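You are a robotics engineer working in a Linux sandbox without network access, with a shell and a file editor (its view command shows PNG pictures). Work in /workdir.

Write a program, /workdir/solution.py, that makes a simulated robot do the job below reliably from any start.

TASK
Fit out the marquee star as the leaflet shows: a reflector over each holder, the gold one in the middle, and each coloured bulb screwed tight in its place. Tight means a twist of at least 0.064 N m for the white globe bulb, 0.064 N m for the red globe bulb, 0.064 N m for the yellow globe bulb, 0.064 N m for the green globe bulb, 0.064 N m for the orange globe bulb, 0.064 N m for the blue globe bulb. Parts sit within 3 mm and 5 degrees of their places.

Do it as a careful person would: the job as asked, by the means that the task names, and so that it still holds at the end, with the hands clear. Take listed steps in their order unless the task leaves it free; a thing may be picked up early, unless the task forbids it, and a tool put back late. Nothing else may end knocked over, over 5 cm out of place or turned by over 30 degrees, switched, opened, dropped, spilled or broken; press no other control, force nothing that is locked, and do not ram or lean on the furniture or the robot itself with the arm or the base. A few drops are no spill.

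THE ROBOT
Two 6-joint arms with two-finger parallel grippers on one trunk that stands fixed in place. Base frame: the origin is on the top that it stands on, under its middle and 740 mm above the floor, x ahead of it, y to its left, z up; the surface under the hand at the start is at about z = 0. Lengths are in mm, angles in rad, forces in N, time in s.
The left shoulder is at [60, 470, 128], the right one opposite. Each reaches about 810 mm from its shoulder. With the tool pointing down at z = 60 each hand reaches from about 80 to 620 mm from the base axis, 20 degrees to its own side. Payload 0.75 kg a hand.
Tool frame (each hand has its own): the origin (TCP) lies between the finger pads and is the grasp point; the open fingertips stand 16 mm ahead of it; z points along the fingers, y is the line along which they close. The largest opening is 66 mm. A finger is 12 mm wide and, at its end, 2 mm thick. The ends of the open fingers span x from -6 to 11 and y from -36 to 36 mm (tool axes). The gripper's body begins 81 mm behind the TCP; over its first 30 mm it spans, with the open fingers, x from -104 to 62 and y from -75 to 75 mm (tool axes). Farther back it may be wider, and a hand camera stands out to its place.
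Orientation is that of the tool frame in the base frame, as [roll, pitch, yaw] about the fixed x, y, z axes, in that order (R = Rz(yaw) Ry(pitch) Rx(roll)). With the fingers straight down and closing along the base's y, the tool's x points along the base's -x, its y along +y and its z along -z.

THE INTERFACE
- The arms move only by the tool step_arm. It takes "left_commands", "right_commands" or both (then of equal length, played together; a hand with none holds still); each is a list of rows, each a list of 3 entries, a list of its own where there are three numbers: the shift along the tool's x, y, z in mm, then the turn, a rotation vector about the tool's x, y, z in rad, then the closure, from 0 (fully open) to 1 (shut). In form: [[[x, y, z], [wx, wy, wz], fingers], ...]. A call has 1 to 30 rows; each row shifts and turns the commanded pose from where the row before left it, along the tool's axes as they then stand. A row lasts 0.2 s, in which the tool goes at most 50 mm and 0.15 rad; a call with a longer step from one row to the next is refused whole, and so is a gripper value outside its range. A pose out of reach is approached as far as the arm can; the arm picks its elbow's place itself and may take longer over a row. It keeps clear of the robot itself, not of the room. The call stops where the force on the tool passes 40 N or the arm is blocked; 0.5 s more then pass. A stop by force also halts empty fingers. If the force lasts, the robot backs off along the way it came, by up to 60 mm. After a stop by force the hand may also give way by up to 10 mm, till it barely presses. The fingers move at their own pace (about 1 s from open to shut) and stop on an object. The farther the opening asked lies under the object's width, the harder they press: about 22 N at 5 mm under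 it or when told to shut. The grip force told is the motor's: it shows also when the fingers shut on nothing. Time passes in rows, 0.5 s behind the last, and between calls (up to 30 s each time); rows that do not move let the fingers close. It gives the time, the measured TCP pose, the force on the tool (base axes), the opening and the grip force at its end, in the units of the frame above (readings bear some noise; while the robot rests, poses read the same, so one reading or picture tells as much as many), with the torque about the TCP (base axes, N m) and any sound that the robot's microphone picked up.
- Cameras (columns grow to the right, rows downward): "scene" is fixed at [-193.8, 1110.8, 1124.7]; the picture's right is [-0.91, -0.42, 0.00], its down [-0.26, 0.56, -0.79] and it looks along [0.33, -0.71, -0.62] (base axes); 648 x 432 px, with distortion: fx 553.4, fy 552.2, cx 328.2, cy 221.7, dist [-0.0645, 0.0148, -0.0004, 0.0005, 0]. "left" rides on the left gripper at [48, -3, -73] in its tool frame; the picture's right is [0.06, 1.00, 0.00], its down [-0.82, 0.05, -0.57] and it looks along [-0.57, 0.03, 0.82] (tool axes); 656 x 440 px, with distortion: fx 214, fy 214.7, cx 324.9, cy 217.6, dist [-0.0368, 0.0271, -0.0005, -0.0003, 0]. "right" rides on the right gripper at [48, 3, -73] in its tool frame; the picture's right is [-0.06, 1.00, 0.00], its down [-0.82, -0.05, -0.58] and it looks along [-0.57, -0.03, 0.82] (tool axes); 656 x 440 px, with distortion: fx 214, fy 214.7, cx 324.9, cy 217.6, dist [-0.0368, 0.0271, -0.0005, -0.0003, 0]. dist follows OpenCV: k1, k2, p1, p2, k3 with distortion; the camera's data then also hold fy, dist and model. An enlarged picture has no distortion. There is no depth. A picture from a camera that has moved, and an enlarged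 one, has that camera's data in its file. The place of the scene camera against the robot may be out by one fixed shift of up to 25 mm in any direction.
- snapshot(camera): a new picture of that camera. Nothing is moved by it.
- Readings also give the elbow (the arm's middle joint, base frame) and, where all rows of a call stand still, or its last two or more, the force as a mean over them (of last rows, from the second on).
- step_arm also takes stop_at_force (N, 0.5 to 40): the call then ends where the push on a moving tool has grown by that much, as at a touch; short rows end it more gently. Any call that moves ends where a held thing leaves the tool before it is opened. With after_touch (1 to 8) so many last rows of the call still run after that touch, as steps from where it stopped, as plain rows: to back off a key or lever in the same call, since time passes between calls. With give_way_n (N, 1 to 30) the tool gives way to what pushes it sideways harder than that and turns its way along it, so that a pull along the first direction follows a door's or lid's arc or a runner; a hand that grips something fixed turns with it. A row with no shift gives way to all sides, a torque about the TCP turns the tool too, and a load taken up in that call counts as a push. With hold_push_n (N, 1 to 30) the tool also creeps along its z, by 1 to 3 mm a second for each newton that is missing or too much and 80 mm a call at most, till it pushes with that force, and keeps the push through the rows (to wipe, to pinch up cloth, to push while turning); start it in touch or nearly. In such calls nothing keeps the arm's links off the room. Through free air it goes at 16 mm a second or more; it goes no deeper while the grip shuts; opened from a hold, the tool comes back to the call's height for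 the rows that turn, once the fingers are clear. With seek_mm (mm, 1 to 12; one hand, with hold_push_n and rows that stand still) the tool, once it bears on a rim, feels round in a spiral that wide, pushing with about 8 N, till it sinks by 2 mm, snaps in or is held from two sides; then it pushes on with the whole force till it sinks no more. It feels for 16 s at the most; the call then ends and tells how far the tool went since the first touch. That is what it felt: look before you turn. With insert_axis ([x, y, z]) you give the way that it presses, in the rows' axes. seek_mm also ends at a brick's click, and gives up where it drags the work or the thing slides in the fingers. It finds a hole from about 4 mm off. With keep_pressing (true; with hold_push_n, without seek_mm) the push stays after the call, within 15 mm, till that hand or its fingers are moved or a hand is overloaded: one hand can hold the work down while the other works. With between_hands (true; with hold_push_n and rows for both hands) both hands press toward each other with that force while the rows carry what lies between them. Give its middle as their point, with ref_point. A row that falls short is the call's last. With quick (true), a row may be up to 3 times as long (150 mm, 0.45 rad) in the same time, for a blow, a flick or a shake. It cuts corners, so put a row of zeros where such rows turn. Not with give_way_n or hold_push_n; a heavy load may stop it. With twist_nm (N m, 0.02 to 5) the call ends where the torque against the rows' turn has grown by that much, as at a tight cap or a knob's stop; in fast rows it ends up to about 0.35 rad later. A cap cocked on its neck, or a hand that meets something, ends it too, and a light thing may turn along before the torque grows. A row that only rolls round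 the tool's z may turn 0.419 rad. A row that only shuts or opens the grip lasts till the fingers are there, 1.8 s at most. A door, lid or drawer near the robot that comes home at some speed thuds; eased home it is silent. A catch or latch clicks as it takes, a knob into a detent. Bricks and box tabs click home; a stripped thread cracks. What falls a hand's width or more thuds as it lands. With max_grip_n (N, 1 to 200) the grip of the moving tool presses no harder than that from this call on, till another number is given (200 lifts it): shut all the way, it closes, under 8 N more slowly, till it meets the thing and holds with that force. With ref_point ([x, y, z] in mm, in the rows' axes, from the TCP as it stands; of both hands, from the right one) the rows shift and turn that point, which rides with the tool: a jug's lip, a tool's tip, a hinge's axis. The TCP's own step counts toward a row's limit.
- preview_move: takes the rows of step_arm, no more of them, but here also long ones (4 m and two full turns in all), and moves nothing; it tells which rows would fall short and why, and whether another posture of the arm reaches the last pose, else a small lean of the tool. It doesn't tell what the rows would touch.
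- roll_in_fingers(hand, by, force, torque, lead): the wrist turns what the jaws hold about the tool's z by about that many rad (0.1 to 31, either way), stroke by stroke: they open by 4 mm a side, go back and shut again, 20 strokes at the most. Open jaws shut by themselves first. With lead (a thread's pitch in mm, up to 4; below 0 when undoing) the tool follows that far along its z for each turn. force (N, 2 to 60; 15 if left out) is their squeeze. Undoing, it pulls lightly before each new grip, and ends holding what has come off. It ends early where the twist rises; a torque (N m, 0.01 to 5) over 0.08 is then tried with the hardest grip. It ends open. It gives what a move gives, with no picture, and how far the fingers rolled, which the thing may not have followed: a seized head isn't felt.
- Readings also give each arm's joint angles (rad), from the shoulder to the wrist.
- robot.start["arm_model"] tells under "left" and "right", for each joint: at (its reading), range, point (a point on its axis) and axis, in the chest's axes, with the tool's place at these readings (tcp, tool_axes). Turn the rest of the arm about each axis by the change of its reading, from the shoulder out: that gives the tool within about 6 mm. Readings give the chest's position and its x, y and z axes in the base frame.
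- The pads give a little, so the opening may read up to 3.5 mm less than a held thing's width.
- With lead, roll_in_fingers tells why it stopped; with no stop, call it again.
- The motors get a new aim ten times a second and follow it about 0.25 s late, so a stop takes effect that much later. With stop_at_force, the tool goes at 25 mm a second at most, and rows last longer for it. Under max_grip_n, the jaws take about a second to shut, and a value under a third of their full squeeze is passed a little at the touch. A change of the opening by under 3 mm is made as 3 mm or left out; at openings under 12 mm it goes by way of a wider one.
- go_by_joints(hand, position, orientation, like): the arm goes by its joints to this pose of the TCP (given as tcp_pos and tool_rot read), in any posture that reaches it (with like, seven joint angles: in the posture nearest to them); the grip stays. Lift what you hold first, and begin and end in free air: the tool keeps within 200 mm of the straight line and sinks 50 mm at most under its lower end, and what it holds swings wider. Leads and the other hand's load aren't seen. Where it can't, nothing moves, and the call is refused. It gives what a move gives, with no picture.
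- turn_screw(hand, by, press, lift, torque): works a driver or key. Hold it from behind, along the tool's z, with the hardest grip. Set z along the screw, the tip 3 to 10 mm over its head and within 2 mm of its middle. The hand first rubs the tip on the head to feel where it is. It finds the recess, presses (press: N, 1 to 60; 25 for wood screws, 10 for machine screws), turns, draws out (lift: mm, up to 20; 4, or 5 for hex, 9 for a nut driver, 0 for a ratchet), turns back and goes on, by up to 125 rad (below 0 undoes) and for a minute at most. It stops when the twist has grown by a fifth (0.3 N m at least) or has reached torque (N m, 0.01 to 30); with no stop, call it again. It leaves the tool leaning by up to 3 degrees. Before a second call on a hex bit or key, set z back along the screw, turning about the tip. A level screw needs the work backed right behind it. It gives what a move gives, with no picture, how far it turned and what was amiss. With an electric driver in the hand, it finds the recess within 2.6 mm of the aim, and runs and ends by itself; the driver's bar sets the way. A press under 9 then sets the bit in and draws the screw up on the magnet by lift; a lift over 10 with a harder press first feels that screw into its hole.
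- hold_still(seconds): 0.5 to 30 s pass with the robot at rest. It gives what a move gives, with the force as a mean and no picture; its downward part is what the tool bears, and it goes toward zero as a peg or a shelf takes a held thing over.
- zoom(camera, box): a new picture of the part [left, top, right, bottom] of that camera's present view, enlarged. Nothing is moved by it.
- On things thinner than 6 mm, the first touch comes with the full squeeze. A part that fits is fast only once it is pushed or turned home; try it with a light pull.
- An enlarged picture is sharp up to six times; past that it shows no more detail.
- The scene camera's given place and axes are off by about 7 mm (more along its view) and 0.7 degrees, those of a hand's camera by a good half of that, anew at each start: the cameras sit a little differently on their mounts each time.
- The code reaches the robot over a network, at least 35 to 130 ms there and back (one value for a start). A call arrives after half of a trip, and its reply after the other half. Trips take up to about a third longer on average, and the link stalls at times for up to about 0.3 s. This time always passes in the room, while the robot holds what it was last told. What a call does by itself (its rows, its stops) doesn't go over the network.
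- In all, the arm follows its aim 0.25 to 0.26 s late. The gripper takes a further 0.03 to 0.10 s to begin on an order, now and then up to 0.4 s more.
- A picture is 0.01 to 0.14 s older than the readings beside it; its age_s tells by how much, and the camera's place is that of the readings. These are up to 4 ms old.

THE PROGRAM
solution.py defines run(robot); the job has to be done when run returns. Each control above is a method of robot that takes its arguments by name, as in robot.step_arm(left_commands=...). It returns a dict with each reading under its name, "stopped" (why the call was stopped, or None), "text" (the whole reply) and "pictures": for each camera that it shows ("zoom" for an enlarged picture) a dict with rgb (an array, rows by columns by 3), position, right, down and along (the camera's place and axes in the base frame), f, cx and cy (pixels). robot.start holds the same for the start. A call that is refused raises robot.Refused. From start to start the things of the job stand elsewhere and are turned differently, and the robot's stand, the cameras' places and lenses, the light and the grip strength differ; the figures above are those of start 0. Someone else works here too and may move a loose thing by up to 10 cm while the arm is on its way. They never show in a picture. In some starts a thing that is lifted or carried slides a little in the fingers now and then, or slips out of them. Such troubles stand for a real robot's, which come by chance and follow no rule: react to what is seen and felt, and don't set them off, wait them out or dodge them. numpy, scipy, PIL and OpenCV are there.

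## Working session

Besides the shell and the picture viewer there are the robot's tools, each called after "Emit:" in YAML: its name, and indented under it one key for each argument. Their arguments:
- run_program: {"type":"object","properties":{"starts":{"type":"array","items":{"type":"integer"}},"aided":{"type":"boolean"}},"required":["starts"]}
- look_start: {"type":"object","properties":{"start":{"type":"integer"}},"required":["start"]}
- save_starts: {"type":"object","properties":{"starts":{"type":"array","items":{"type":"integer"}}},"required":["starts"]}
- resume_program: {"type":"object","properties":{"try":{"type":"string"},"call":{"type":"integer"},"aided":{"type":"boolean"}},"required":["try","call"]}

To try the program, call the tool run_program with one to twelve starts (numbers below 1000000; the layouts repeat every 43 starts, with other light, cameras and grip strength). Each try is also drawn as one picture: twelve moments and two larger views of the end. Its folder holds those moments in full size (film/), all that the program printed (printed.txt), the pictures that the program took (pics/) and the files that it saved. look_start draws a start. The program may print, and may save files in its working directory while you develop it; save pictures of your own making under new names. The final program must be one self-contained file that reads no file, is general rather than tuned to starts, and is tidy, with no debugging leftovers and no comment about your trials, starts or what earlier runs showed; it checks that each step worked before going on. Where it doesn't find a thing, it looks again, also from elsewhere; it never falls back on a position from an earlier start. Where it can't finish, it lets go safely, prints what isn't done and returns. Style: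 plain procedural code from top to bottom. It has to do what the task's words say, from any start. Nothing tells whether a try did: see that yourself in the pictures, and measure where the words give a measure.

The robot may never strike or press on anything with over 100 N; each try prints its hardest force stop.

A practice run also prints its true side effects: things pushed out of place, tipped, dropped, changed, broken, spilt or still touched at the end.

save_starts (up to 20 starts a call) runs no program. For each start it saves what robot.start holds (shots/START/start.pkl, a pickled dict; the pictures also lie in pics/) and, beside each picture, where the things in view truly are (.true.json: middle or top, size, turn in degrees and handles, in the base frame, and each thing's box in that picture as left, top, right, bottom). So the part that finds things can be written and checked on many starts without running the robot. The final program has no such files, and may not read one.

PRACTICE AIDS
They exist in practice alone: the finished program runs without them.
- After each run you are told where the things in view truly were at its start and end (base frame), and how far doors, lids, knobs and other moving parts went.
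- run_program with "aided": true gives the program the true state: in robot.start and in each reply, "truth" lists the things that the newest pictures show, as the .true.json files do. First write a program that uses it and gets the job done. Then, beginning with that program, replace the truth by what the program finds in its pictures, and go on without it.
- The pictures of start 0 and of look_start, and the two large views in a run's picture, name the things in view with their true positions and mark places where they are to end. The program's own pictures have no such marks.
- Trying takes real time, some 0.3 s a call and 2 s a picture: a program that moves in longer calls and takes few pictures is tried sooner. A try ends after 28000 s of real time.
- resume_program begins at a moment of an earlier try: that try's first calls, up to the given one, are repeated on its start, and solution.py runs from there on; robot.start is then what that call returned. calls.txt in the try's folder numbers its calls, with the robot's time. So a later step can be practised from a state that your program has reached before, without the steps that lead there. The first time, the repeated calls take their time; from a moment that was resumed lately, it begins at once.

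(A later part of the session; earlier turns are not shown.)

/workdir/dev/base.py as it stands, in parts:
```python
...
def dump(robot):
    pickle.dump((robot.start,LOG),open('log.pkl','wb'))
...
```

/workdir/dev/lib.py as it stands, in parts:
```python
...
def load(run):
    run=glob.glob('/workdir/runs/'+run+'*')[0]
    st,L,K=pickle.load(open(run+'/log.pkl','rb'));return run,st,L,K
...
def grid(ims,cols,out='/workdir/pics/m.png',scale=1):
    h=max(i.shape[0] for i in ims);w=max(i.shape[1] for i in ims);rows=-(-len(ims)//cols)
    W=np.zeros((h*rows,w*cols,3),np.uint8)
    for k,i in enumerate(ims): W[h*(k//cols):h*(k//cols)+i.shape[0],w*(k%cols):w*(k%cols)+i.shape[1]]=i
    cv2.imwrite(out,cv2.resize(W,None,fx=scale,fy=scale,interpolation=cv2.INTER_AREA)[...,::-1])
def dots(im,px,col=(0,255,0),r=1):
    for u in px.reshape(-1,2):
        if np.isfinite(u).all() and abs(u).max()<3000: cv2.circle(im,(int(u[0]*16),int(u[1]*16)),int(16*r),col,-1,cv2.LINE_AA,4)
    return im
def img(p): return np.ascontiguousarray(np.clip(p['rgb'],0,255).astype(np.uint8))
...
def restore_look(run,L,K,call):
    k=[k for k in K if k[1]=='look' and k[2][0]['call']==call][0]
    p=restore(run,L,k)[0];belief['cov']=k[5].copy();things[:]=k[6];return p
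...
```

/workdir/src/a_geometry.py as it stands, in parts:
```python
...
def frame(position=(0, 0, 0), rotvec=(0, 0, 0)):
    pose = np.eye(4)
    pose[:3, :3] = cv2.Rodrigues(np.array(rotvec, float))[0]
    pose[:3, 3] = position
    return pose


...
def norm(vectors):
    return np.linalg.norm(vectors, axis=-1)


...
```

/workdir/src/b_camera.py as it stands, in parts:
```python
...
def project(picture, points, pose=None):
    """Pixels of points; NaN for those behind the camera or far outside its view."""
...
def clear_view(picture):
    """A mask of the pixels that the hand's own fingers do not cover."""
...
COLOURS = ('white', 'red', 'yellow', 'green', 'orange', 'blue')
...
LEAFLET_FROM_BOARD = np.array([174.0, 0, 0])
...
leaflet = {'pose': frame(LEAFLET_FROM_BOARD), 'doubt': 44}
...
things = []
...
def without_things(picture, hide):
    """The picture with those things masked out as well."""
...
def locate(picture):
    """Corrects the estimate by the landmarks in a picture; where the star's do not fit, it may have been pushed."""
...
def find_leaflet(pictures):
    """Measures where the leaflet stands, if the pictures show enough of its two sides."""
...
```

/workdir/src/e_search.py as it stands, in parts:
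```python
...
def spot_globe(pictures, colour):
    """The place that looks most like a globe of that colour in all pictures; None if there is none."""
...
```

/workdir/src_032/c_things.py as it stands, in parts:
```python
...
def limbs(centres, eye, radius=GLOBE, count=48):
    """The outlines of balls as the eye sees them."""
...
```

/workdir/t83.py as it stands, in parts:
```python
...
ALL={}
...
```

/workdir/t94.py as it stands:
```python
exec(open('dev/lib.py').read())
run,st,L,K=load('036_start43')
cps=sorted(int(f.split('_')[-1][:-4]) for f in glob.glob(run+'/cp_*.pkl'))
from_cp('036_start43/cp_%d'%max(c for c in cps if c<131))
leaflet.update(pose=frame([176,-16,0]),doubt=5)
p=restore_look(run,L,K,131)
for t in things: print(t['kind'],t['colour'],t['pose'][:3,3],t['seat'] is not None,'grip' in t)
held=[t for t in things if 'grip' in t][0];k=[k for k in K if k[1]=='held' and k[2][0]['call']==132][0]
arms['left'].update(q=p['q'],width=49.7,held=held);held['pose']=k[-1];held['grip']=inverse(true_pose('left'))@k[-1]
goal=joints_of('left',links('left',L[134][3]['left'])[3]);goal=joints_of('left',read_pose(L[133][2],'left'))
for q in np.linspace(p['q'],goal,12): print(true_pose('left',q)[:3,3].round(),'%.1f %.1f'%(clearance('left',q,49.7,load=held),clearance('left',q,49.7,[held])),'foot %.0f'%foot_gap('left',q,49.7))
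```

```bash
cd /workdir && cat dev/lib.py && sed -n 130,271p src/c_things.py && python3 t94.py
```

```text
import sys,pickle,glob,os
for f in sorted(glob.glob('/workdir/src/*.py')): exec(compile(open(f).read(),f,'exec'))
np.set_printoptions(precision=2,suppress=True,linewidth=220)
def load(run):
    run=glob.glob('/workdir/runs/'+run+'*')[0]
    st,L,K=pickle.load(open(run+'/log.pkl','rb'));return run,st,L,K
def data_of(run,L,i):
    k,p=list(L[i][2]['pictures'].items())[0]
    F=sorted((f for f in glob.glob(run+'/pics/*.png') if '/000_' not in f),key=lambda f:int(os.path.basename(f).split('_')[0]))
    f=F[-sum(len(l[2].get('pictures') or ()) for l in L[i:])];assert k in f,(f,k)
    return dict(p,rgb=cv2.imread(f)[...,::-1].copy())
def grid(ims,cols,out='/workdir/pics/m.png',scale=1):
    h=max(i.shape[0] for i in ims);w=max(i.shape[1] for i in ims);rows=-(-len(ims)//cols)
    W=np.zeros((h*rows,w*cols,3),np.uint8)
    for k,i in enumerate(ims): W[h*(k//cols):h*(k//cols)+i.shape[0],w*(k%cols):w*(k%cols)+i.shape[1]]=i
    cv2.imwrite(out,cv2.resize(W,None,fx=scale,fy=scale,interpolation=cv2.INTER_AREA)[...,::-1])
def dots(im,px,col=(0,255,0),r=1):
    for u in px.reshape(-1,2):
        if np.isfinite(u).all() and abs(u).max()<3000: cv2.circle(im,(int(u[0]*16),int(u[1]*16)),int(16*r),col,-1,cv2.LINE_AA,4)
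    return im
def img(p): return np.ascontiguousarray(np.clip(p['rgb'],0,255).astype(np.uint8))
class Fake:
    def __init__(s,st): s.start=st
    def go_by_joints(s,**k): return s.start
def restore(run,L,k):
    """k = keep record from kp -> pictures"""
    for h in HANDS: arms[h]['mount']=k[3][h]
    belief['mean']=k[4].copy();P=[]
    for m in k[2]:
        p=as_picture(data_of(run,L,m['call']),m['hand'],m['zoom']);p.update(m);P.append(p)
    return P
def show(p,kind=None,pose=None,crop=None):
    im=img(p)
    if pose is not None:
        for _,_,px in outline(kind,pose,p): dots(im,px)
    return im
def say(*a): pass
def kp(*a): pass
def rep(*a): pass
def from_cp(path):
    b,a,t,extra=pickle.load(open(glob.glob('/workdir/runs/'+path+'.pkl')[0],'rb'));belief.update(b);arms.update(a);things[:]=t
def kl(*a): pass
def restore_look(run,L,K,call):
    k=[k for k in K if k[1]=='look' and k[2][0]['call']==call][0]
    p=restore(run,L,k)[0];belief['cov']=k[5].copy();things[:]=k[6];return p
def show_marks(p,k=1):
    im=cv2.resize(np.clip(255*(p['rgb']/255)**.7,0,255).astype(np.uint8),None,fx=k,fy=k,interpolation=cv2.INTER_CUBIC)
    for sh,(kind,c) in zip(masked_for(p),landmarks(p['pose'][:3,3],belief['mean'])):
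        px=project(p,c).reshape(-1,2)
        if len(px): dots(im,(px[in_view(sh,px)]+.5)*k-.5,r=.5*k)
    return im
for _h in HANDS: arms.setdefault(_h,{"q":np.zeros(6),"width":66.0})
def unpack(p):
    return dict(p,rgb=cv2.GaussianBlur(cv2.imdecode(p['rgb'],1).astype(np.float32),(0,0),0.6+0.1*p['zoom'])+1,clear=cv2.imdecode(p['clear'],0))
def stem_crop(p,poses,name,half=110,k=2):
    im=np.clip(255*(p['rgb']/255)**.6,0,255).astype(np.uint8);c=np.nan_to_num(project(p,carry(poses[0],-Z*28)),nan=300)
    M=np.float32([[k,0,k*(half-c[0])+.5],[0,k,k*(half*.8-c[1])+.5]]);im=cv2.warpAffine(im,M,(2*k*half,int(1.6*k*half)),flags=cv2.INTER_CUBIC)
    for pose,col in zip(poses,((0,255,0),(255,0,255))):
        for _,_,px in outline('bulb',pose,p): dots(im,px*k+M[:,2],col,1.6)
    cv2.putText(im,name,(4,im.shape[0]-6),0,.8,(0,255,255),2);return im
    for pose in poses:
        curves = carry(pose, bowl_outline(carry(inverse(pose), picture['pose'][:3, 3]))[:, ::2])
        score = evidence(picture, project(picture, curves + shifts[:, None, None]))
        rated.append((score.max(), frame(shifts[score.argmax()]) @ pose))
    return [pose for _, pose in sorted(rated, key=lambda entry: -entry[0])[:5]]


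def search_reflector(picture, near, span):
    """The pose of a reflector that lies flat or leans near a point, and the share of its edges that were found."""
    floors, leans = ((FACE_Z, HOLDER_Z), LEANS_ON_STAR) if near[2] > 45 else ((0, MAT_Z), LEANS_ON_BOARD)
    lies = [(floor + BOWL_DEPTH, 0, 0) for floor in floors]
    lies += [(height, tilt * DEG, way * DEG) for height, tilt in leans for way in range(0, 360, 24)]
    poses = [frame([near[0], near[1], height], heading(way) * tilt) for height, tilt, way in lies]
    poses = [pose for pose in poses if angle_between(pose[:3, 2], picture['pose'][:3, 3] - near) < 68 * DEG] or poses
    fits = [fit_thing('reflector', pose, picture, 3, 0.15, (4, 2.5, 1.5, 1, 1))
            for pose in likely_reflectors(picture, poses, spots_round(np.zeros(3), span, 2))]
    pose, counts = max(fits, key=lambda fit: fit[1][0, 0])
    return pose, counts[0, 0] / max(counts[0, 1], 60)


# Per bulb colour: the range of hue (degrees) and of saturation.
TINTS = {'white': (-180, 180, 0.0, 0.36), 'red': (-20, 11, 0.65, 1), 'orange': (13, 30, 0.79, 1),
         'yellow': (35, 65, 0.74, 1), 'green': (85, 175, 0.3, 1), 'blue': (-165, -110, 0.42, 1)}


def has_tint(rgb, colour):
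    hsv = cv2.cvtColor(np.float32(rgb).reshape(-1, 1, 3), cv2.COLOR_RGB2HSV).reshape(rgb.shape)
    hue = (hsv[..., 0] + 180) % 360 - 180
    low, high, least, most = TINTS[colour]
    return ((hue > low) & (hue < high) & (hsv[..., 1] >= least) & (hsv[..., 1] <= most)
            & (hsv[..., 2] > (105 if colour == 'white' else 45)))


def tint_at(picture, colour, pixels):
    if colour not in picture:
        picture[colour] = np.float32(has_tint(picture['rgb'], colour))
    return sample(picture[colour], pixels)


def tinted_share(picture, colour, centres, scales):
    """For each centre: the share of rings, scaled from a globe's outline, with that colour; and the share in view."""
    rings = [limbs(centres, picture['pose'][:3, 3], GLOBE * scale, int(16 * scale) + 1)[:, 1:] for scale in scales]
    pixels = project(picture, np.concatenate(rings, 1))
    seen = in_view(picture, pixels)
    return (tint_at(picture, colour, pixels) * seen).sum(1) / np.maximum(seen.sum(1), 1), seen.mean(1)


def globe_likeness(picture, colour, centres):
    """For each centre: the share of a globe's disc with that colour, less the share of a ring round it."""
    inside, seen = tinted_share(picture, colour, centres, (0.35, 0.8))
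    return np.where(seen > 0.5, inside - tinted_share(picture, colour, centres, (1.25,))[0], np.nan)


def spots_round(centre, span, step):
    return np.mgrid[-span:span + 0.1:step, -span:span + 0.1:step, :1].reshape(3, -1).T + centre


def sharp_edges(picture, plane, span):
    """The sights to sharp edges that run round a plane's origin at about a globe's radius, and their weights."""
    radii = np.arange(max(GLOBE - span, 5), GLOBE + span, 0.1)
    points = carry(plane, heading(np.arange(72) * 5 * DEG)[:, None] * radii[:, None])
    pixels = project(picture, points)
    dx, dy = (sample(cv2.Sobel(np.sqrt(picture['rgb']), -1, *order) / 8, pixels) for order in ((1, 0), (0, 1)))
    outwards = unit(np.gradient(pixels, axis=1))
    slope = np.nan_to_num(norm(dx * outwards[..., :1] + dy * outwards[..., 1:]) * in_view(picture, pixels))
    sharpness = slope - 0.7 * ndimage.uniform_filter1d(slope, 25, axis=1)
    peaks = (slope == ndimage.maximum_filter1d(slope, 7, axis=1)) & (sharpness > 0.04)
    peaks &= sharpness >= np.sort(sharpness * peaks, 1)[:, -5:-4]
    return unit(points[peaks] - picture['pose'][:3, 3]), np.tanh(4 * sharpness[peaks])


def fit_globe(picture, colour, near, span, depth):
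    """The centre of a globe near a point, and the share of its outline that was found.

    Any three sights give a cone; the globe fills the one that most of the other sights lie on."""
    eye = picture['pose'][:3, 3]
    plane = frame(near) @ swing(Z, eye - near)
    sights, weights = sharp_edges(picture, plane, span)
    if len(sights) < 10:
        return near, 0
    a, b, c = sights[np.random.default_rng(0).choice(len(sights), (3, 20000), p=weights / weights.sum())]
    axes = unit(np.cross(b - a, c - a))
    cosines = (axes * a).sum(1)
    distances = GLOBE * np.sign(cosines) / np.sqrt(np.maximum(1 - cosines ** 2, 1e-6))
    spots = carry(inverse(plane), eye + axes * distances[:, None])
    close = (norm(spots[:, :2]) < span) & (np.abs(spots[:, 2]) < depth)
    if not close.any():
        return near, 0
    gaps = (sights @ axes[close].T - cosines[close]) * distances[close] ** 2 / GLOBE
    support = weights @ np.exp(-(gaps / 0.22) ** 2)
    best = np.argsort(-support)[:200]
    spots = spots[close][best]
    start = spots[(support[best] + 8 * np.nan_to_num(globe_likeness(picture, colour, carry(plane, spots)))).argmax()]
    x, _, counts = fit_edges(lambda x: [(picture, any_edge, project(picture, limbs(carry(plane, x[None]), eye)))],
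                             start, np.diag([1, 1, 4]) ** 2, (1.2, 1))
    return carry(plane, x), counts[0, 0] / max(counts[0, 1], 24)


def find_globe(picture, colour, near, depth=20, least_tint=0.15):
    """The centre of a globe that is at or close to a point of an enlarged picture; None if it is not there."""
    centre, share = fit_globe(picture, colour, near, 14, depth)
    tinted = tinted_share(picture, colour, centre[None], (0.35, 0.8))[0]
    return centre if share > 0.45 and tinted >= least_tint else None


def search_globe(pictures, colour, near, span=32):
    """The centre of a globe of that colour near a point, from a picture and its enlargement; None if there is none."""
    centres = spots_round(near, span, 2)
    likeness = np.nan_to_num(globe_likeness(pictures[0], colour, centres))
    rough = fit_globe(pictures[1], colour, centres[likeness > likeness.max() - 0.04].mean(0), 16, 45)[0]
    return find_globe(pictures[1], colour, rough, 30)


def stem_scores(picture, centre, colour, axes):
    """For each axis, about how many mm of the outline of a bulb's collar and bare cap show in a picture."""
    eye = picture['pose'][:3, 3]
    sight, distance = frame(centre) @ swing(Z, eye - centre), norm(eye - centre)
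    x, y, z = (axes @ sight[:3, :3]).T
    angles, which = np.unique(np.round(np.arctan2(np.hypot(x, y), z) / DEG) * DEG, return_inverse=True)
    curves = np.array([carry(turn(Y, angle), stem_outline(carry(turn(Y, -angle), Z * distance)))
                       for angle in angles])[which]
    turned = (curves[..., 0] + 1j * curves[..., 1]) * np.exp(1j * np.arctan2(y, x))[:, None, None]
    pixels = project(picture, carry(sight, np.stack([turned.real, turned.imag, curves[..., 2]], -1)))
    scale = picture['f'][0] / distance
    fit = alignment(fine_grain(picture), pixels) - 0.12
    if colour != 'white':
        fit[:, 3:] -= 1.3 * tint_at(picture, colour, pixels - 0.8 * scale * curve_normals(pixels))[:, 3:]
    return np.nansum(fit * in_view(picture, pixels) * norm(np.gradient(pixels, axis=-2)), (1, 2)) / scale


def search_axis(pictures, centres, colour, axes, doubts=0):
    """The pose, with one of these axes, of a bulb whose globe each picture shows at its centre; and its score."""
    scores = sum(stem_scores(picture, centre, colour, axes) for picture, centre in zip(pictures, centres))
    best = (scores - doubts).argmax()
    pose = frame(centres[-1]) @ swing(Z, axes[best])
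    return fit_thing('bulb', pose, pictures[-1], 0.5, 0.02, (1.5, 1))[0], scores[best]


def axes_between(least, most, spacing=1.5 * DEG):
    """Directions whose tilt from upright lies between two angles."""
    return np.vstack([heading(np.linspace(0, 2 * np.pi, int(2 * np.pi * np.sin(tilt) / spacing) + 1, endpoint=False))
                      * np.sin(tilt) + Z * np.cos(tilt) for tilt in np.arange(least, most, spacing)])
reflector silver [274.6  166.85  28.55] False False
reflector silver [465.56 270.5   28.62] False False
reflector silver [372.   165.99  54.18] False True
reflector silver [460.76 164.23  28.4 ] False False
bulb white [369.27 197.46  68.  ] False False
bulb red [ 330.7  -218.31   31.  ] False False
bulb yellow [ 489.54 -407.29   31.  ] False False
bulb green [ 462.43 -263.12   55.  ] False False
bulb orange [ 517.89 -351.46   31.  ] False False
bulb blue [ 209.35 -437.56   20.  ] False False
reflector gold [346.3  -46.69  53.2 ] True False
reflector silver [ 370.92 -124.7    53.2 ] True False
[371. 164.  62.] -14.3 6.1 foot 267
[375. 145.  58.] 7.3 14.8 foot 281
[378. 125.  56.] 10.8 10.8 foot 297
[382. 105.  55.] 0.3 4.3 foot 314
[387.  85.  55.] -3.8 5.5 foot 330
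[392.  64.  57.] -7.7 4.9 foot 342
[397.  45.  60.] -6.4 7.7 foot 354
[402.  25.  65.] -1.6 12.0 foot 365
[408.   6.  71.] 5.2 21.1 foot 375
[414. -12.  78.] 7.6 27.7 foot 384
[420. -30.  87.] 7.8 32.4 foot 393
[426. -47.  97.] 25.1 36.0 foot 400
```

```bash
cd /workdir && sed -n 150,382p src/a_geometry.py
```

```text
def joint_errors(errors, torques):
    total = errors[OFFSET] + errors[SLACK]
    total[1:5] += errors[DROOP] * torques
    return total


def true_pose(hand, q=None, state=None, torques=None):
    """Where the tool really is at the joint readings q."""
    q = arms[hand]['q'] if q is None else q
    errors = (belief['mean'] if state is None else state)[ARM[hand]]
    torques = gravity_torques(hand, q) if torques is None else torques
    tool = links(hand, q + joint_errors(errors, torques))[3]
    return frame(errors[BASE]) @ tool @ frame(*errors[TOOL].reshape(2, 3))


def readings_for(hand, pose):
    """The joint readings at which the tool really is at this pose."""
    errors = belief['mean'][ARM[hand]]
    q = joints_of(hand, frame(-errors[BASE]) @ pose @ inverse(frame(*errors[TOOL].reshape(2, 3))))
    return q - joint_errors(errors, gravity_torques(hand, q - errors[OFFSET]))


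def joint_room(q):
    """How far a posture is from the limits and the singular postures; negative beyond them."""
    wrist_radius = UPPER_ARM * np.sin(q[1]) + FOREARM * np.sin(q[1] + q[2])
    return min(np.minimum(q - LOWEST, HIGHEST - q).min(), (wrist_radius - 80) / 200)


def read_pose(reply, hand):
    return frame(reply[hand + '_tcp_pos'], Rotation.from_euler('xyz', reply[hand + '_tool_rot']).as_rotvec())


def note(reply):
    """Takes over the readings of a reply. What is known of the slack fades as an arm travels."""
    for hand in HANDS:
        arm = arms[hand]
        q = joints_of(hand, read_pose(reply, hand))
        kept = np.exp(-np.abs(q - arm.get('q', q)) @ [2, 2, 2, 1, 1, 0.5])
        fade = np.ones(len(belief['mean']))
        fade[ARM[hand]][SLACK] = kept
        fresh = np.zeros(len(fade))
        fresh[ARM[hand]][SLACK] = (1 - kept ** 2) * SLACK_SPREAD ** 2
        belief['mean'] = belief['mean'] * fade
        belief['cov'] = belief['cov'] * np.outer(fade, fade) + np.diag(fresh)
        arm.update(q=q, reply=reply, width=reply[hand + '_grip_width'])
    return reply


def sag_at(hand, q):
    return arms[hand]['drag'][:, 0] - np.r_[0, SAG * gravity_torques(hand, q), 0]


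def friction_scale(hand, q):
    """The shoulder's friction grows with its load."""
    return np.r_[1, 0.47 + 0.076 * abs(gravity_torques(hand, q)[0]), 1, 1, 1, 1]


def forget_aim(hand):
    """After a call that moved the aim by itself, the aim is taken to be where the arm is."""
    arm = arms[hand]
    arm['drag'][:, 0] = 0
    arm['aim'] = arm['q'] + sag_at(hand, arm['q'])
    arm['drag_cov'][:, 0, 0] += STICTION ** 2
    arm['adrift'] = True


def anchor(robot, hand):
    """Sets the arm's aim to a known pose; only in free air."""
    arm = arms[hand]
    forget_aim(hand)
    pose = links(hand, arm['aim'])[3]
    try:
        note(robot.go_by_joints(hand=hand, position=pose[:3, 3].tolist(),
                                like=list(arm['reply'][hand + '_joint angles']),
                                orientation=Rotation.from_matrix(pose[:3, :3]).as_euler('xyz').tolist()))
        arm['adrift'] = False
    except robot.Refused as refusal:
        print('anchor: %s' % refusal)


def pieces(hand, a, b, step):
    """The way between two postures, cut so that no piece shifts or turns the tool by too much."""
    postures = np.linspace(a, b, 5)
    poses = [links(hand, q)[3] for q in postures]
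    moves = [inverse(p) @ r for p, r in zip(poses, poses[1:])]
    count = max(max(norm(m[:3, 3]) / step, norm(rotvec_of(m)) * 320 / step) for m in moves) * 4
    return np.linspace(a, b, int(count) + 2)[1:]


def send(robot, hand, aims):
    """Sends joint aims as rows."""
    arm = arms[hand]
    aims = [q for a, b in zip([arm['aim']] + aims, aims) for q in pieces(hand, a, b, 45)]
    poses = [links(hand, q)[3] for q in [arm['aim']] + aims]
    moves = [inverse(a) @ b for a, b in zip(poses, poses[1:])]
    rows = [[move[:3, 3].tolist(), rotvec_of(move).tolist(), arm['closure']] for move in moves]
    for first in range(0, len(rows), 30):
        stopped = note(robot.step_arm(**{hand + '_commands': rows[first:first + 30]}))['stopped']
        if stopped:
            forget_aim(hand)
            setbacks.append((hand, aims[-1]))
        require(not stopped, stopped)
        arm['aim'] = aims[first:first + 30][-1]


def drive(robot, hand, postures, step=35):
    """Takes the joints through these readings, each aim leading its joint by what sag and friction take."""
    arm = arms[hand]
    q, aims = arm['q'], []
    scale = friction_scale(hand, q)
    sense = np.clip((arm['aim'] - q - sag_at(hand, q)) / arm['drag'][:, 1] / scale, -1, 1)
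    for posture in postures:
        for goal in pieces(hand, q, posture, step):
            sense, scale = np.clip(sense + (goal - q) * 1500, -1, 1), friction_scale(hand, goal)
            aims.append(goal + sag_at(hand, goal) + sense * scale * arm['drag'][:, 1])
            q = goal
    distance = np.abs(q - arm['q']).sum()
    send(robot, hand, aims)
    if np.abs(q - arm['q']).max() > 0.1:
        forget_aim(hand)
    else:
        learn_drag(arm, sense, scale, q - arm['q'], distance)


def learn_drag(arm, sense, scale, shortfall, distance):
    """A small Kalman filter per joint for its remaining sag and its friction."""
    for j in range(6):
        cov = arm['drag_cov'][j]
        cov += np.diag([2.0 * min(distance + 0.15, 1.0), 0.03]) * SCATTER[j] ** 2
        if abs(sense[j]) > 0.99:
            seen = np.array([1, sense[j] * scale[j]])
            gain = cov @ seen / (seen @ cov @ seen + SCATTER[j] ** 2)
            arm['drag'][j] += gain * shortfall[j]
            arm['drag'][j, 1] = np.clip(arm['drag'][j, 1], 0.6 * STICTION[j], 1.5 * STICTION[j])
            cov -= np.outer(gain, seen @ cov)


def slide(robot, hand, goal):
    """Moves the tool in a straight line."""
    start = true_pose(hand)
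    move = inverse(start) @ goal
    count = int(max(norm(move[:3, 3]) / 12, norm(rotvec_of(move)) / 0.1)) + 1
    poses = [start @ frame(move[:3, 3] * s, rotvec_of(move) * s) for s in np.arange(1, count + 1) / count]
    drive(robot, hand, [readings_for(hand, pose) for pose in poses])


def miss(hand, goal, point=(0, 0, 0)):
    return carry(goal, point) - carry(true_pose(hand), point)


def final_steps(hand, goal, point):
    """The turns of the shoulder and of the wrist that take a point of the tool to its goal, and what each shifts."""
    q, here = arms[hand]['q'], carry(true_pose(hand), point)
    joints = np.eye(6)[[1, 3, 4]]
    slopes = np.array([(carry(true_pose(hand, q + 1e-3 * joint), point) - here) * 1e3 for joint in joints])
    amounts = np.linalg.solve(slopes.T, carry(goal, point) - here)
    return amounts[0] * joints[0], amounts[1:] @ joints[1:], amounts[1:] @ slopes[1:]


def lag_of(hand):
    """How far the tool's aim lies from the tool."""
    return links(hand, arms[hand]['aim'])[3][:3, 3] - links(hand, arms[hand]['q'])[3][:3, 3]


def steer(robot, hand, goal, point, within):
    """Nudges the wrist until the shoulder alone will take a point to its goal; the joints give in small jerks.

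    Where something holds the hand back, the nudges are undone. Tells whether there is no more to be gained."""
    aim, lag = arms[hand]['aim'], lag_of(hand)
    for _ in range(10):
        _, wrist, shift = final_steps(hand, goal, point)
        if norm(shift) < within:
            return True
        if norm(lag_of(hand) - lag) > 11:
            break
        wrist[np.abs(wrist) < 0.4 * np.abs(wrist).max()] = 0
        send(robot, hand, [arms[hand]['aim'] + wrist * 0.8])
    held_back = norm(lag_of(hand) - lag) > 8
    if held_back:
        say('HELD BACK', lag_of(hand) - lag, shift)  # DEV
        send(robot, hand, [aim])
    return held_back


def aim_to_sink(hand):
    """The present aim, with the shoulder's at the edge where it gives way downward."""
    arm = arms[hand]
    aim = arm['aim'].copy()
    edge = arm['q'] + sag_at(hand, arm['q']) + friction_scale(hand, arm['q']) * arm['drag'][:, 1]
    aim[1] = np.clip(aim[1], edge[1] - 0.003, edge[1] + 0.008)
    return aim


def sink(robot, hand, goal, point):
    """Turns the shoulder alone, so that a point of the tool comes down to the height of its goal."""
    send(robot, hand, [aim_to_sink(hand) + final_steps(hand, goal, point)[0]])


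def settle(robot, hand, goal, point, within):
    """Corrects the place of a point that rides with the tool, as far as the soft joints allow."""
    for _ in range(4):
        error = miss(hand, goal, point)
        if norm(error[:2]) > 5 or error[2] > 2.5:
            slide(robot, hand, goal)
        elif error[2] < -2.5:
            sink(robot, hand, goal, point)
        elif steer(robot, hand, frame(-Z * error[2]) @ goal, point, within) and abs(miss(hand, goal, point)[2]) < 3.5:
            break
    require(norm(miss(hand, goal, point)) < 7, 'the hand did not get to its place')


def set_grip(robot, hand, width, **options):
    arms[hand]['closure'] = float(np.clip(1 - width / OPEN, 0, 1))
    note(robot.step_arm(**{hand + '_commands': [[[0, 0, 0], [0, 0, 0], arms[hand]['closure']]]}, **options))
    return arms[hand]['width']


def forget_bearings():
    belief['mean'] = np.zeros(56)
    belief['cov'] = np.diag(np.r_[ARM_SPREAD, ARM_SPREAD, [500, 500, 1] * 2] ** 2)


def wake_arms(robot):
    forget_bearings()
    for hand in HANDS:
        lens = Rotation.from_euler('xyz', [-35.12, 0, 90 - 3.4 * SIDE[hand]], degrees=True).as_rotvec()
        arms[hand] = {'closure': 0.0, 'held': None, 'mount': frame([48, -3 * SIDE[hand], -73], lens),
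                      'drag': np.stack([np.zeros(6), STICTION], 1),
                      'drag_cov': np.array([np.eye(2) * 0.02 * s ** 2 for s in STICTION])}
    note(robot.start)
    for hand in HANDS:
        anchor(robot, hand)
        arms[hand]['drag_cov'][:, 0, 0] = SCATTER ** 2
```

```bash
cd /workdir && cat t83.py | head -30; ls runs | tail -40; cat dev/x1.py | head -60
```

```text
import json,glob
ALL={}
for s in range(42):
    T={}
    for f in glob.glob('shots/%d/pics/*.true.json'%s):
        for t in json.load(open(f))['things']:
            T[(t['name'],tuple(t['centre']))]=t
    ALL[s]=list(T.values())
if __name__=='__main__':
  for s,L in ALL.items():
    g=lambda n:[t for t in L if t['name']==n][0]
    le,bo,st=g('marquee star leaflet'),g('black project board'),g('marquee star')
    far=[(t['name'][:8],t['centre'],t['tilt']) for t in L if ('bulb' in t['name'] or 'refl' in t['name']) and t['centre'][0]>500]
    print(s,le['centre'],le['yaw'],le['size'],bo['centre'][:2],bo['yaw'],far)
031_start19
031_start22
031_start24
031_start25
031_start26
031_start27
031_start28
031_start29
031_start4
032_start30
032_start31
032_start32
032_start33
032_start34
032_start35
032_start36
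032_start37
032_start38
032_start39
032_start40
032_start41
034_start14
034_start30
034_start33
034_start39
034_start40
034_start6
035_start39
036_start39
036_start43
036_start45
036_start46
036_start51
036_start52
036_start53
036_start55
036_start58
036_start59
036_start61
036_start87

ROUNDS = 3
```

```bash
cd /workdir && grep -h "spotted white" runs/03[0-9]*/printed.txt | head -60; ls t9*.py; cat t90.py | head -30
```

```text
t9.py
t90.py
t91.py
t92.py
t93.py
t94.py
exec(open('dev/lib.py').read())
run,st,L,K=load('034_start39')
for i in list(range(678,699))+list(range(710,715)):
    n,a,r=L[i][:3]
    if n!='step_arm': print(i,n);continue
    rows=a['right_commands']
    print(i,len(rows),np.array(rows[-1][0]),np.array(rows[-1][1])*1e3,'|',np.array(r['right_tcp_pos']),np.array(r['right_ft_force']),np.array(r['right_torque']),r['right_grip_width'],joints_of('right',read_pose(r,'right')))
```

```bash
cd /workdir && cat > t95.py <<'EOF'
exec(open('dev/lib.py').read())
from t83 import ALL
import multiprocessing as mp
def one(run):
    name=os.path.basename(run);s=int(name.split('start')[1])
    try: run,st,L,K=load(name)
    except Exception as e: return name+' no log'
    if not run.endswith(name): 
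        run='/workdir/runs/'+name;st,L,K=pickle.load(open(run+'/log.pkl','rb'))
    looks=[k for k in K if k[1]=='look'][:10]
    n=next((i for i,k in enumerate(K) if k[1]=='hover'),None)
    looks=[k for k in K[:n] if k[1]=='look']
    last=looks[-1];looks=looks[:-1]
    P=[]
    for k in looks:
        p=restore_look(run,L,K,k[2][0]['call']);locate(p);P.append(p)
    things[:]=[t for t in last[6] if t['kind']=='reflector']
    leaflet.update(pose=frame(LEAFLET_FROM_BOARD),doubt=44);find_leaflet(P)
    out=name+' %d:'%len(P)
    for colour in COLOURS:
        tr=[t for t in ALL[s%43] if t['name'].startswith(colour) and 'bulb' in t['name']]
        if not tr: continue
        tr=np.array(tr[0]['centre'])
        a=spot_globe(P,colour);b=spot_globe([without_things(p,things) for p in P],colour)
        d=lambda c:-1 if c is None else norm((c-tr)[:2])
        if not(0<=d(a)<22 and 0<=d(b)<22): out+=' %s %.0f/%.0f'%(colour,d(a),d(b))
    return out
runs=[r for r in sorted(glob.glob('/workdir/runs/0[23]*')) if os.path.exists(r+'/log.pkl') and int(os.path.basename(r)[:3])>=27 and '035' not in r]
print(len(runs))
with mp.Pool(os.cpu_count()) as pool:
    for o in pool.imap(one,runs): print(o,flush=True)
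EOF
nproc; OMP_NUM_THREADS=1 timeout 560 python3 t95.py 2>&1 | tail -70
```

```text
2
61
027_start0 9:
027_start14 9:
027_start16 9:
027_start6 9:
028_start10 9:
028_start11 9:
028_start12 9:
028_start13 119: white 666/666 orange 26/26 blue -1/-1
028_start15 9:
028_start18 9:
028_start2 9:
028_start3 9:
028_start44 9:
028_start7 9:
028_start8 9:
028_start9 9:
029_start11 14:
029_start19 8:
029_start20 8:
029_start21 14:
029_start22 14:
029_start24 8: blue -1/-1
029_start4 8: white 761/769
029_start7 14:
030_start11 9:
030_start13 9:
030_start17 9:
030_start19 9:
030_start20 9:
030_start21 9:
030_start22 9:
030_start23 9:
multiprocessing.pool.RemoteTraceback: 
"""
Traceback (most recent call last):
  File "/workdir/t95.py", line 13, in one
    last=looks[-1];looks=looks[:-1]
         ~~~~~^^^^
IndexError: list index out of range
"""

The above exception was the direct cause of the following exception:

Traceback (most recent call last):
  File "/workdir/t95.py", line 31, in <module>
    for o in pool.imap(one,runs): print(o,flush=True)
             ~~~~~~~~~^^^^^^^^^^
IndexError: list index out of range
```

```bash
cd /workdir && python3 - <<'EOF'
s=open('t95.py').read()
s=s.replace("    last=looks[-1];","    if len(looks)<5 or len(looks)>20: return name+' skipped'\n    last=looks[-1];")
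s=s.replace(">=27 and",">=31 and")
open('t95.py','w').write(s)
EOF
OMP_NUM_THREADS=1 timeout 560 python3 t95.py 2>&1 | tail -50
```

```text
27
031_start19 9:
031_start22 9:
031_start24 9:
031_start25 9:
031_start26 9:
031_start27 9:
031_start28 9:
031_start29 9:
031_start4 9: white 182/774
034_start14 9:
034_start30 9:
034_start33 9:
034_start39 9:
034_start40 9:
034_start6 9:
036_start39 9:
036_start43 9: white 638/16
036_start45 9: blue 22/22
036_start46 9:
036_start51 9:
036_start52 9:
036_start53 9:
036_start55 9:
036_start58 9:
036_start59 9:
036_start61 9:
036_start87 9:
```

```bash
cd /workdir && cat > t96.py <<'EOF'
exec(open('dev/lib.py').read())
from t83 import ALL
run='/workdir/runs/031_start4';st,L,K=pickle.load(open(run+'/log.pkl','rb'))
n=next((i for i,k in enumerate(K) if k[1]=='hover'),None)
looks=[k for k in K[:n] if k[1]=='look'];last=looks[-1];looks=looks[:-1]
P=[]
for k in looks:
    p=restore_look(run,L,K,k[2][0]['call']);locate(p);P.append(p)
things[:]=[t for t in last[6] if t['kind']=='reflector']
find_leaflet(P)
tr=[t for t in ALL[4] if t['name'].startswith('white') and 'bulb' in t['name']][0];print(tr)
say=print
a=spot_globe(P,'white');M=[without_things(p,things) for p in P];b=spot_globe(M,'white')
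ims=[]
for p in P:
    im=img(p)
    for c,col in ((a,(255,0,0)),(b,(0,255,0)),(np.array(tr['centre']),(0,0,255))):
        dots(im,project(p,limbs(c[None],p['pose'][:3,3])),col,1)
    ims.append(im)
grid(ims,3,scale=.8)
EOF
python3 t96.py
```

```text
{'name': 'white globe bulb', 'centre': [315.0, -489.0, 16.0], 'size': [39.0, 39.0, 55.0], 'yaw': -70.0, 'tilt': 64, 'foot_top_z': [-16.0, 49.0]}
spotted white [ 140.75 -437.34   43.  ] 0.68
spotted white [415.35 278.34  81.  ] 0.75
```

View /workdir/pics/m.png

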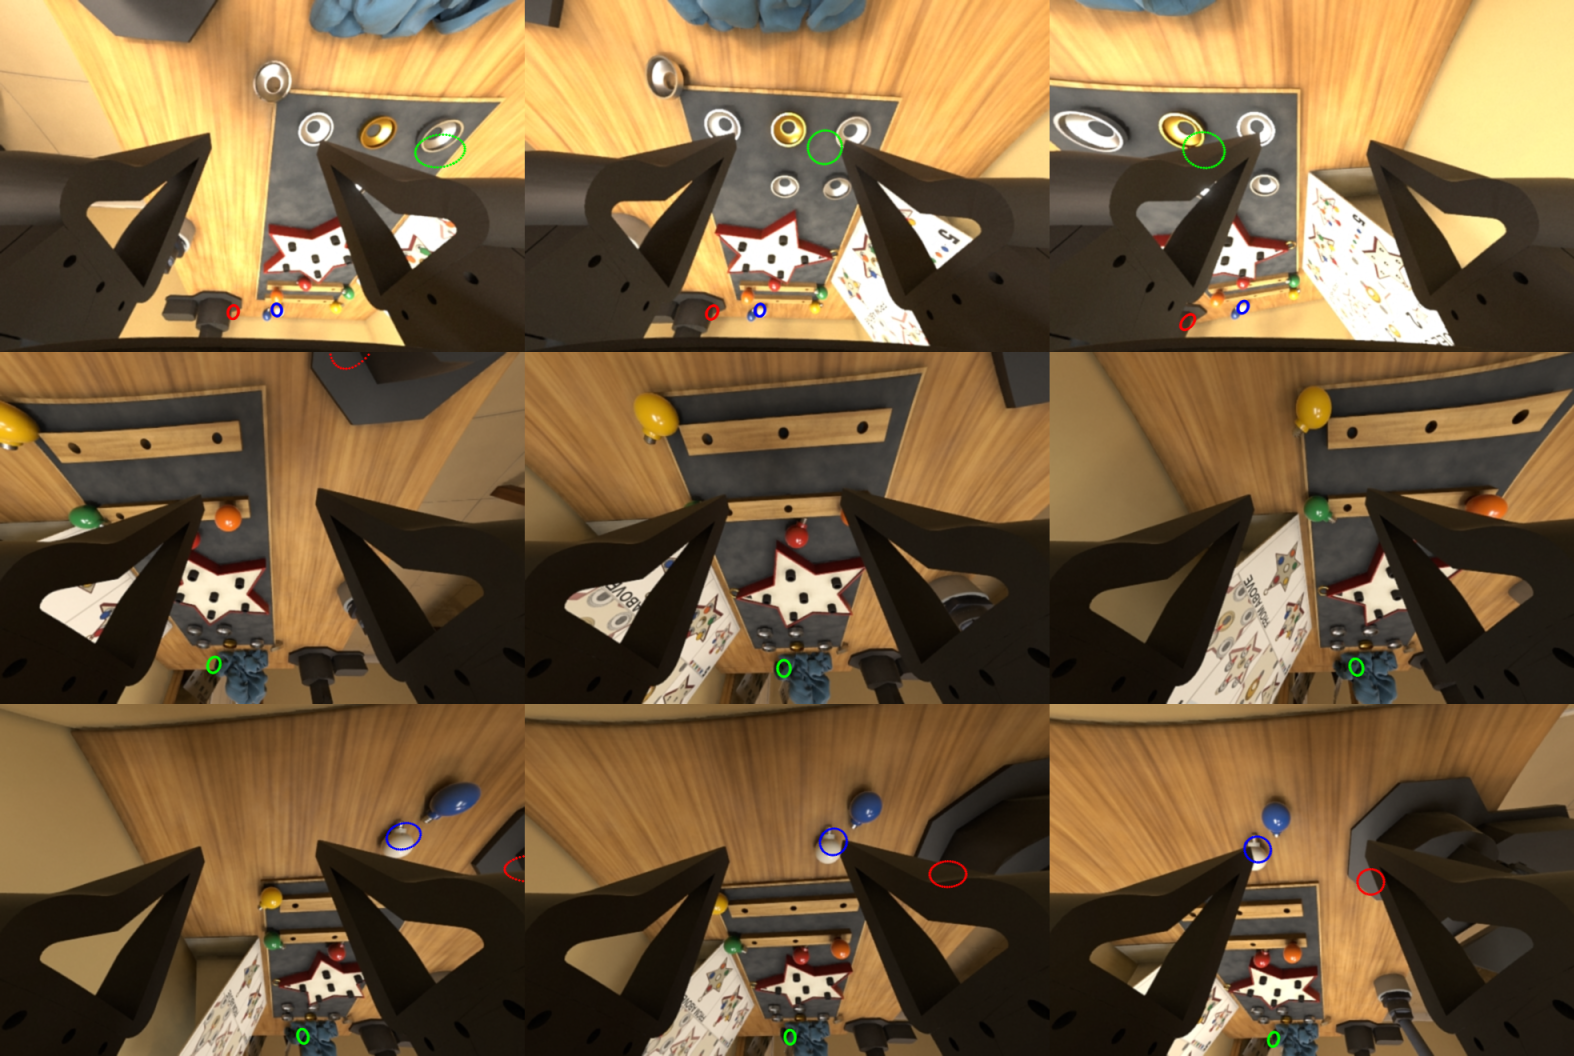

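```bash
cd /workdir && sed -n 1,128p src/c_things.py | grep -n -A16 "^def grain\|^def fine_grain\|^def alignment\|^def evidence\|^def limbs" | cut -c1-150 | head -90
```

```text
24:def limbs(centres, eye, radius=GLOBE, count=48):
25-    """The outlines of balls as the eye sees them."""
26-    distance, toward = norm(eye - centres)[:, None, None], unit(eye - centres)[:, None]
27-    across = unit(np.cross([0.6, 0.8, 0], toward))
28-    ring = heading(np.linspace(0, 2 * np.pi, count))
29-    ring = ring[:, :1] * across + ring[:, 1:2] * np.cross(toward, across)
30-    return centres[:, None] + radius * (ring * np.sqrt(np.abs(1 - (radius / distance) ** 2))
31-                                        + toward * radius / distance)
32-
33-
34-def behind_globe(points, eye):
35-    sight = points - eye
36-    return norm(eye + sight * np.clip(-(sight @ eye) / (sight ** 2).sum(-1), 0, 1)[..., None]) < GLOBE + 0.4
37-
38-
39-def behind_collar(points, eye):
40-    crossing = points + (eye - points) * (-COLLAR_END - points[..., 2:]) / np.maximum(eye[2] - points[..., 2:], 1e-3)
--
96:def grain(image, seen, blur):
97-    """The directions of an image's edges, spread out, weak and strong edges counting nearly alike."""
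98-    doubled, energy = slopes_of(image)
99-    return cv2.GaussianBlur(np.float32(doubled * (seen / (energy + 25))[..., None]), (0, 0), blur)
100-
101-
102:def fine_grain(picture):
103-    """The directions of a picture's edges, kept sharp, down to faint ones."""
104-    doubled, energy = (cv2.GaussianBlur(part, (0, 0), 0.5 * picture['zoom']) for part in slopes_of(picture['rgb']))
105-    return doubled / (energy[..., None] + 10)
106-
107-
108:def alignment(directions, pixels):
109-    """For each point of curves, how well the curve runs along an edge there."""
110-    x, y = np.moveaxis(curve_normals(pixels), -1, 0)
111-    local = sample(directions, pixels)
112-    return local[..., 0] * (x * x - y * y) + local[..., 1] * 2 * x * y
113-
114-
115:def evidence(picture, pixels):
116-    """How well curves (..., curve, point, 2) run along the edges of a picture."""
117-    if 'grain' not in picture:
118-        picture['grain'] = grain(picture['rgb'], clear_view(picture), 1.3 * picture['zoom'])
119-    return np.nansum(alignment(picture['grain'], pixels), (-1, -2))
120-
121-
122-# Heights and tilts (degrees) at which a reflector comes to rest against something.
123-LEANS_ON_BOARD = ((22.5, 25), (23, 32), (23, 41), (33, 27), (36, 45))
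124-LEANS_ON_STAR = ((56, 12), (59, 27), (63, 16), (63, 40))
125-
126-
127-def likely_reflectors(picture, poses, shifts):
128-    """Of these poses of a reflector, each with the best of these shifts, the five that suit a picture's edges best."""
```

```bash
cd /workdir && cat > t97.py <<'EOF'
# cache the survey pictures of the logged runs
exec(open('dev/lib.py').read())
import multiprocessing as mp
os.makedirs('/tmp/sv',exist_ok=True)
def one(run):
    name=os.path.basename(run);s=int(name.split('start')[1])
    st,L,K=pickle.load(open(run+'/log.pkl','rb'))
    n=next((i for i,k in enumerate(K) if k[1]=='hover'),None)
    looks=[k for k in K[:n] if k[1]=='look']
    if len(looks)<5 or len(looks)>11: return name+' skipped'
    last=looks[-1];looks=looks[:-1];P=[]
    for k in looks:
        p=restore_look(run,L,K,k[2][0]['call']);locate(p);clear_view(p);P.append(p)
    things[:]=[t for t in last[6] if t['kind']=='reflector']
    leaflet.update(pose=frame(LEAFLET_FROM_BOARD),doubt=44);find_leaflet(P)
    P=[dict({k:v for k,v in p.items() if k in('hand','q','width','zoom','f','centre','dist','pose','clear')},rgb=p['rgb'].astype(np.float16)) for p in P]
    pickle.dump((s,P,list(things),dict(belief),dict(leaflet)),open('/tmp/sv/%s.pkl'%name,'wb'))
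    return name
runs=[r for r in sorted(glob.glob('/workdir/runs/0[23]*')) if os.path.exists(r+'/log.pkl') and int(os.path.basename(r)[:3])>=27 and '035' not in r]
with mp.Pool(2) as pool: print(len([o for o in pool.imap(one,runs) if 'skip' not in o]))
EOF
df -h /tmp | tail -1; OMP_NUM_THREADS=1 timeout 570 python3 t97.py 2>&1 | tail -5; du -sh /tmp/sv
```

```text
/dev/vda        252G   15G   67G  18% /
55
948M	/tmp/sv
```

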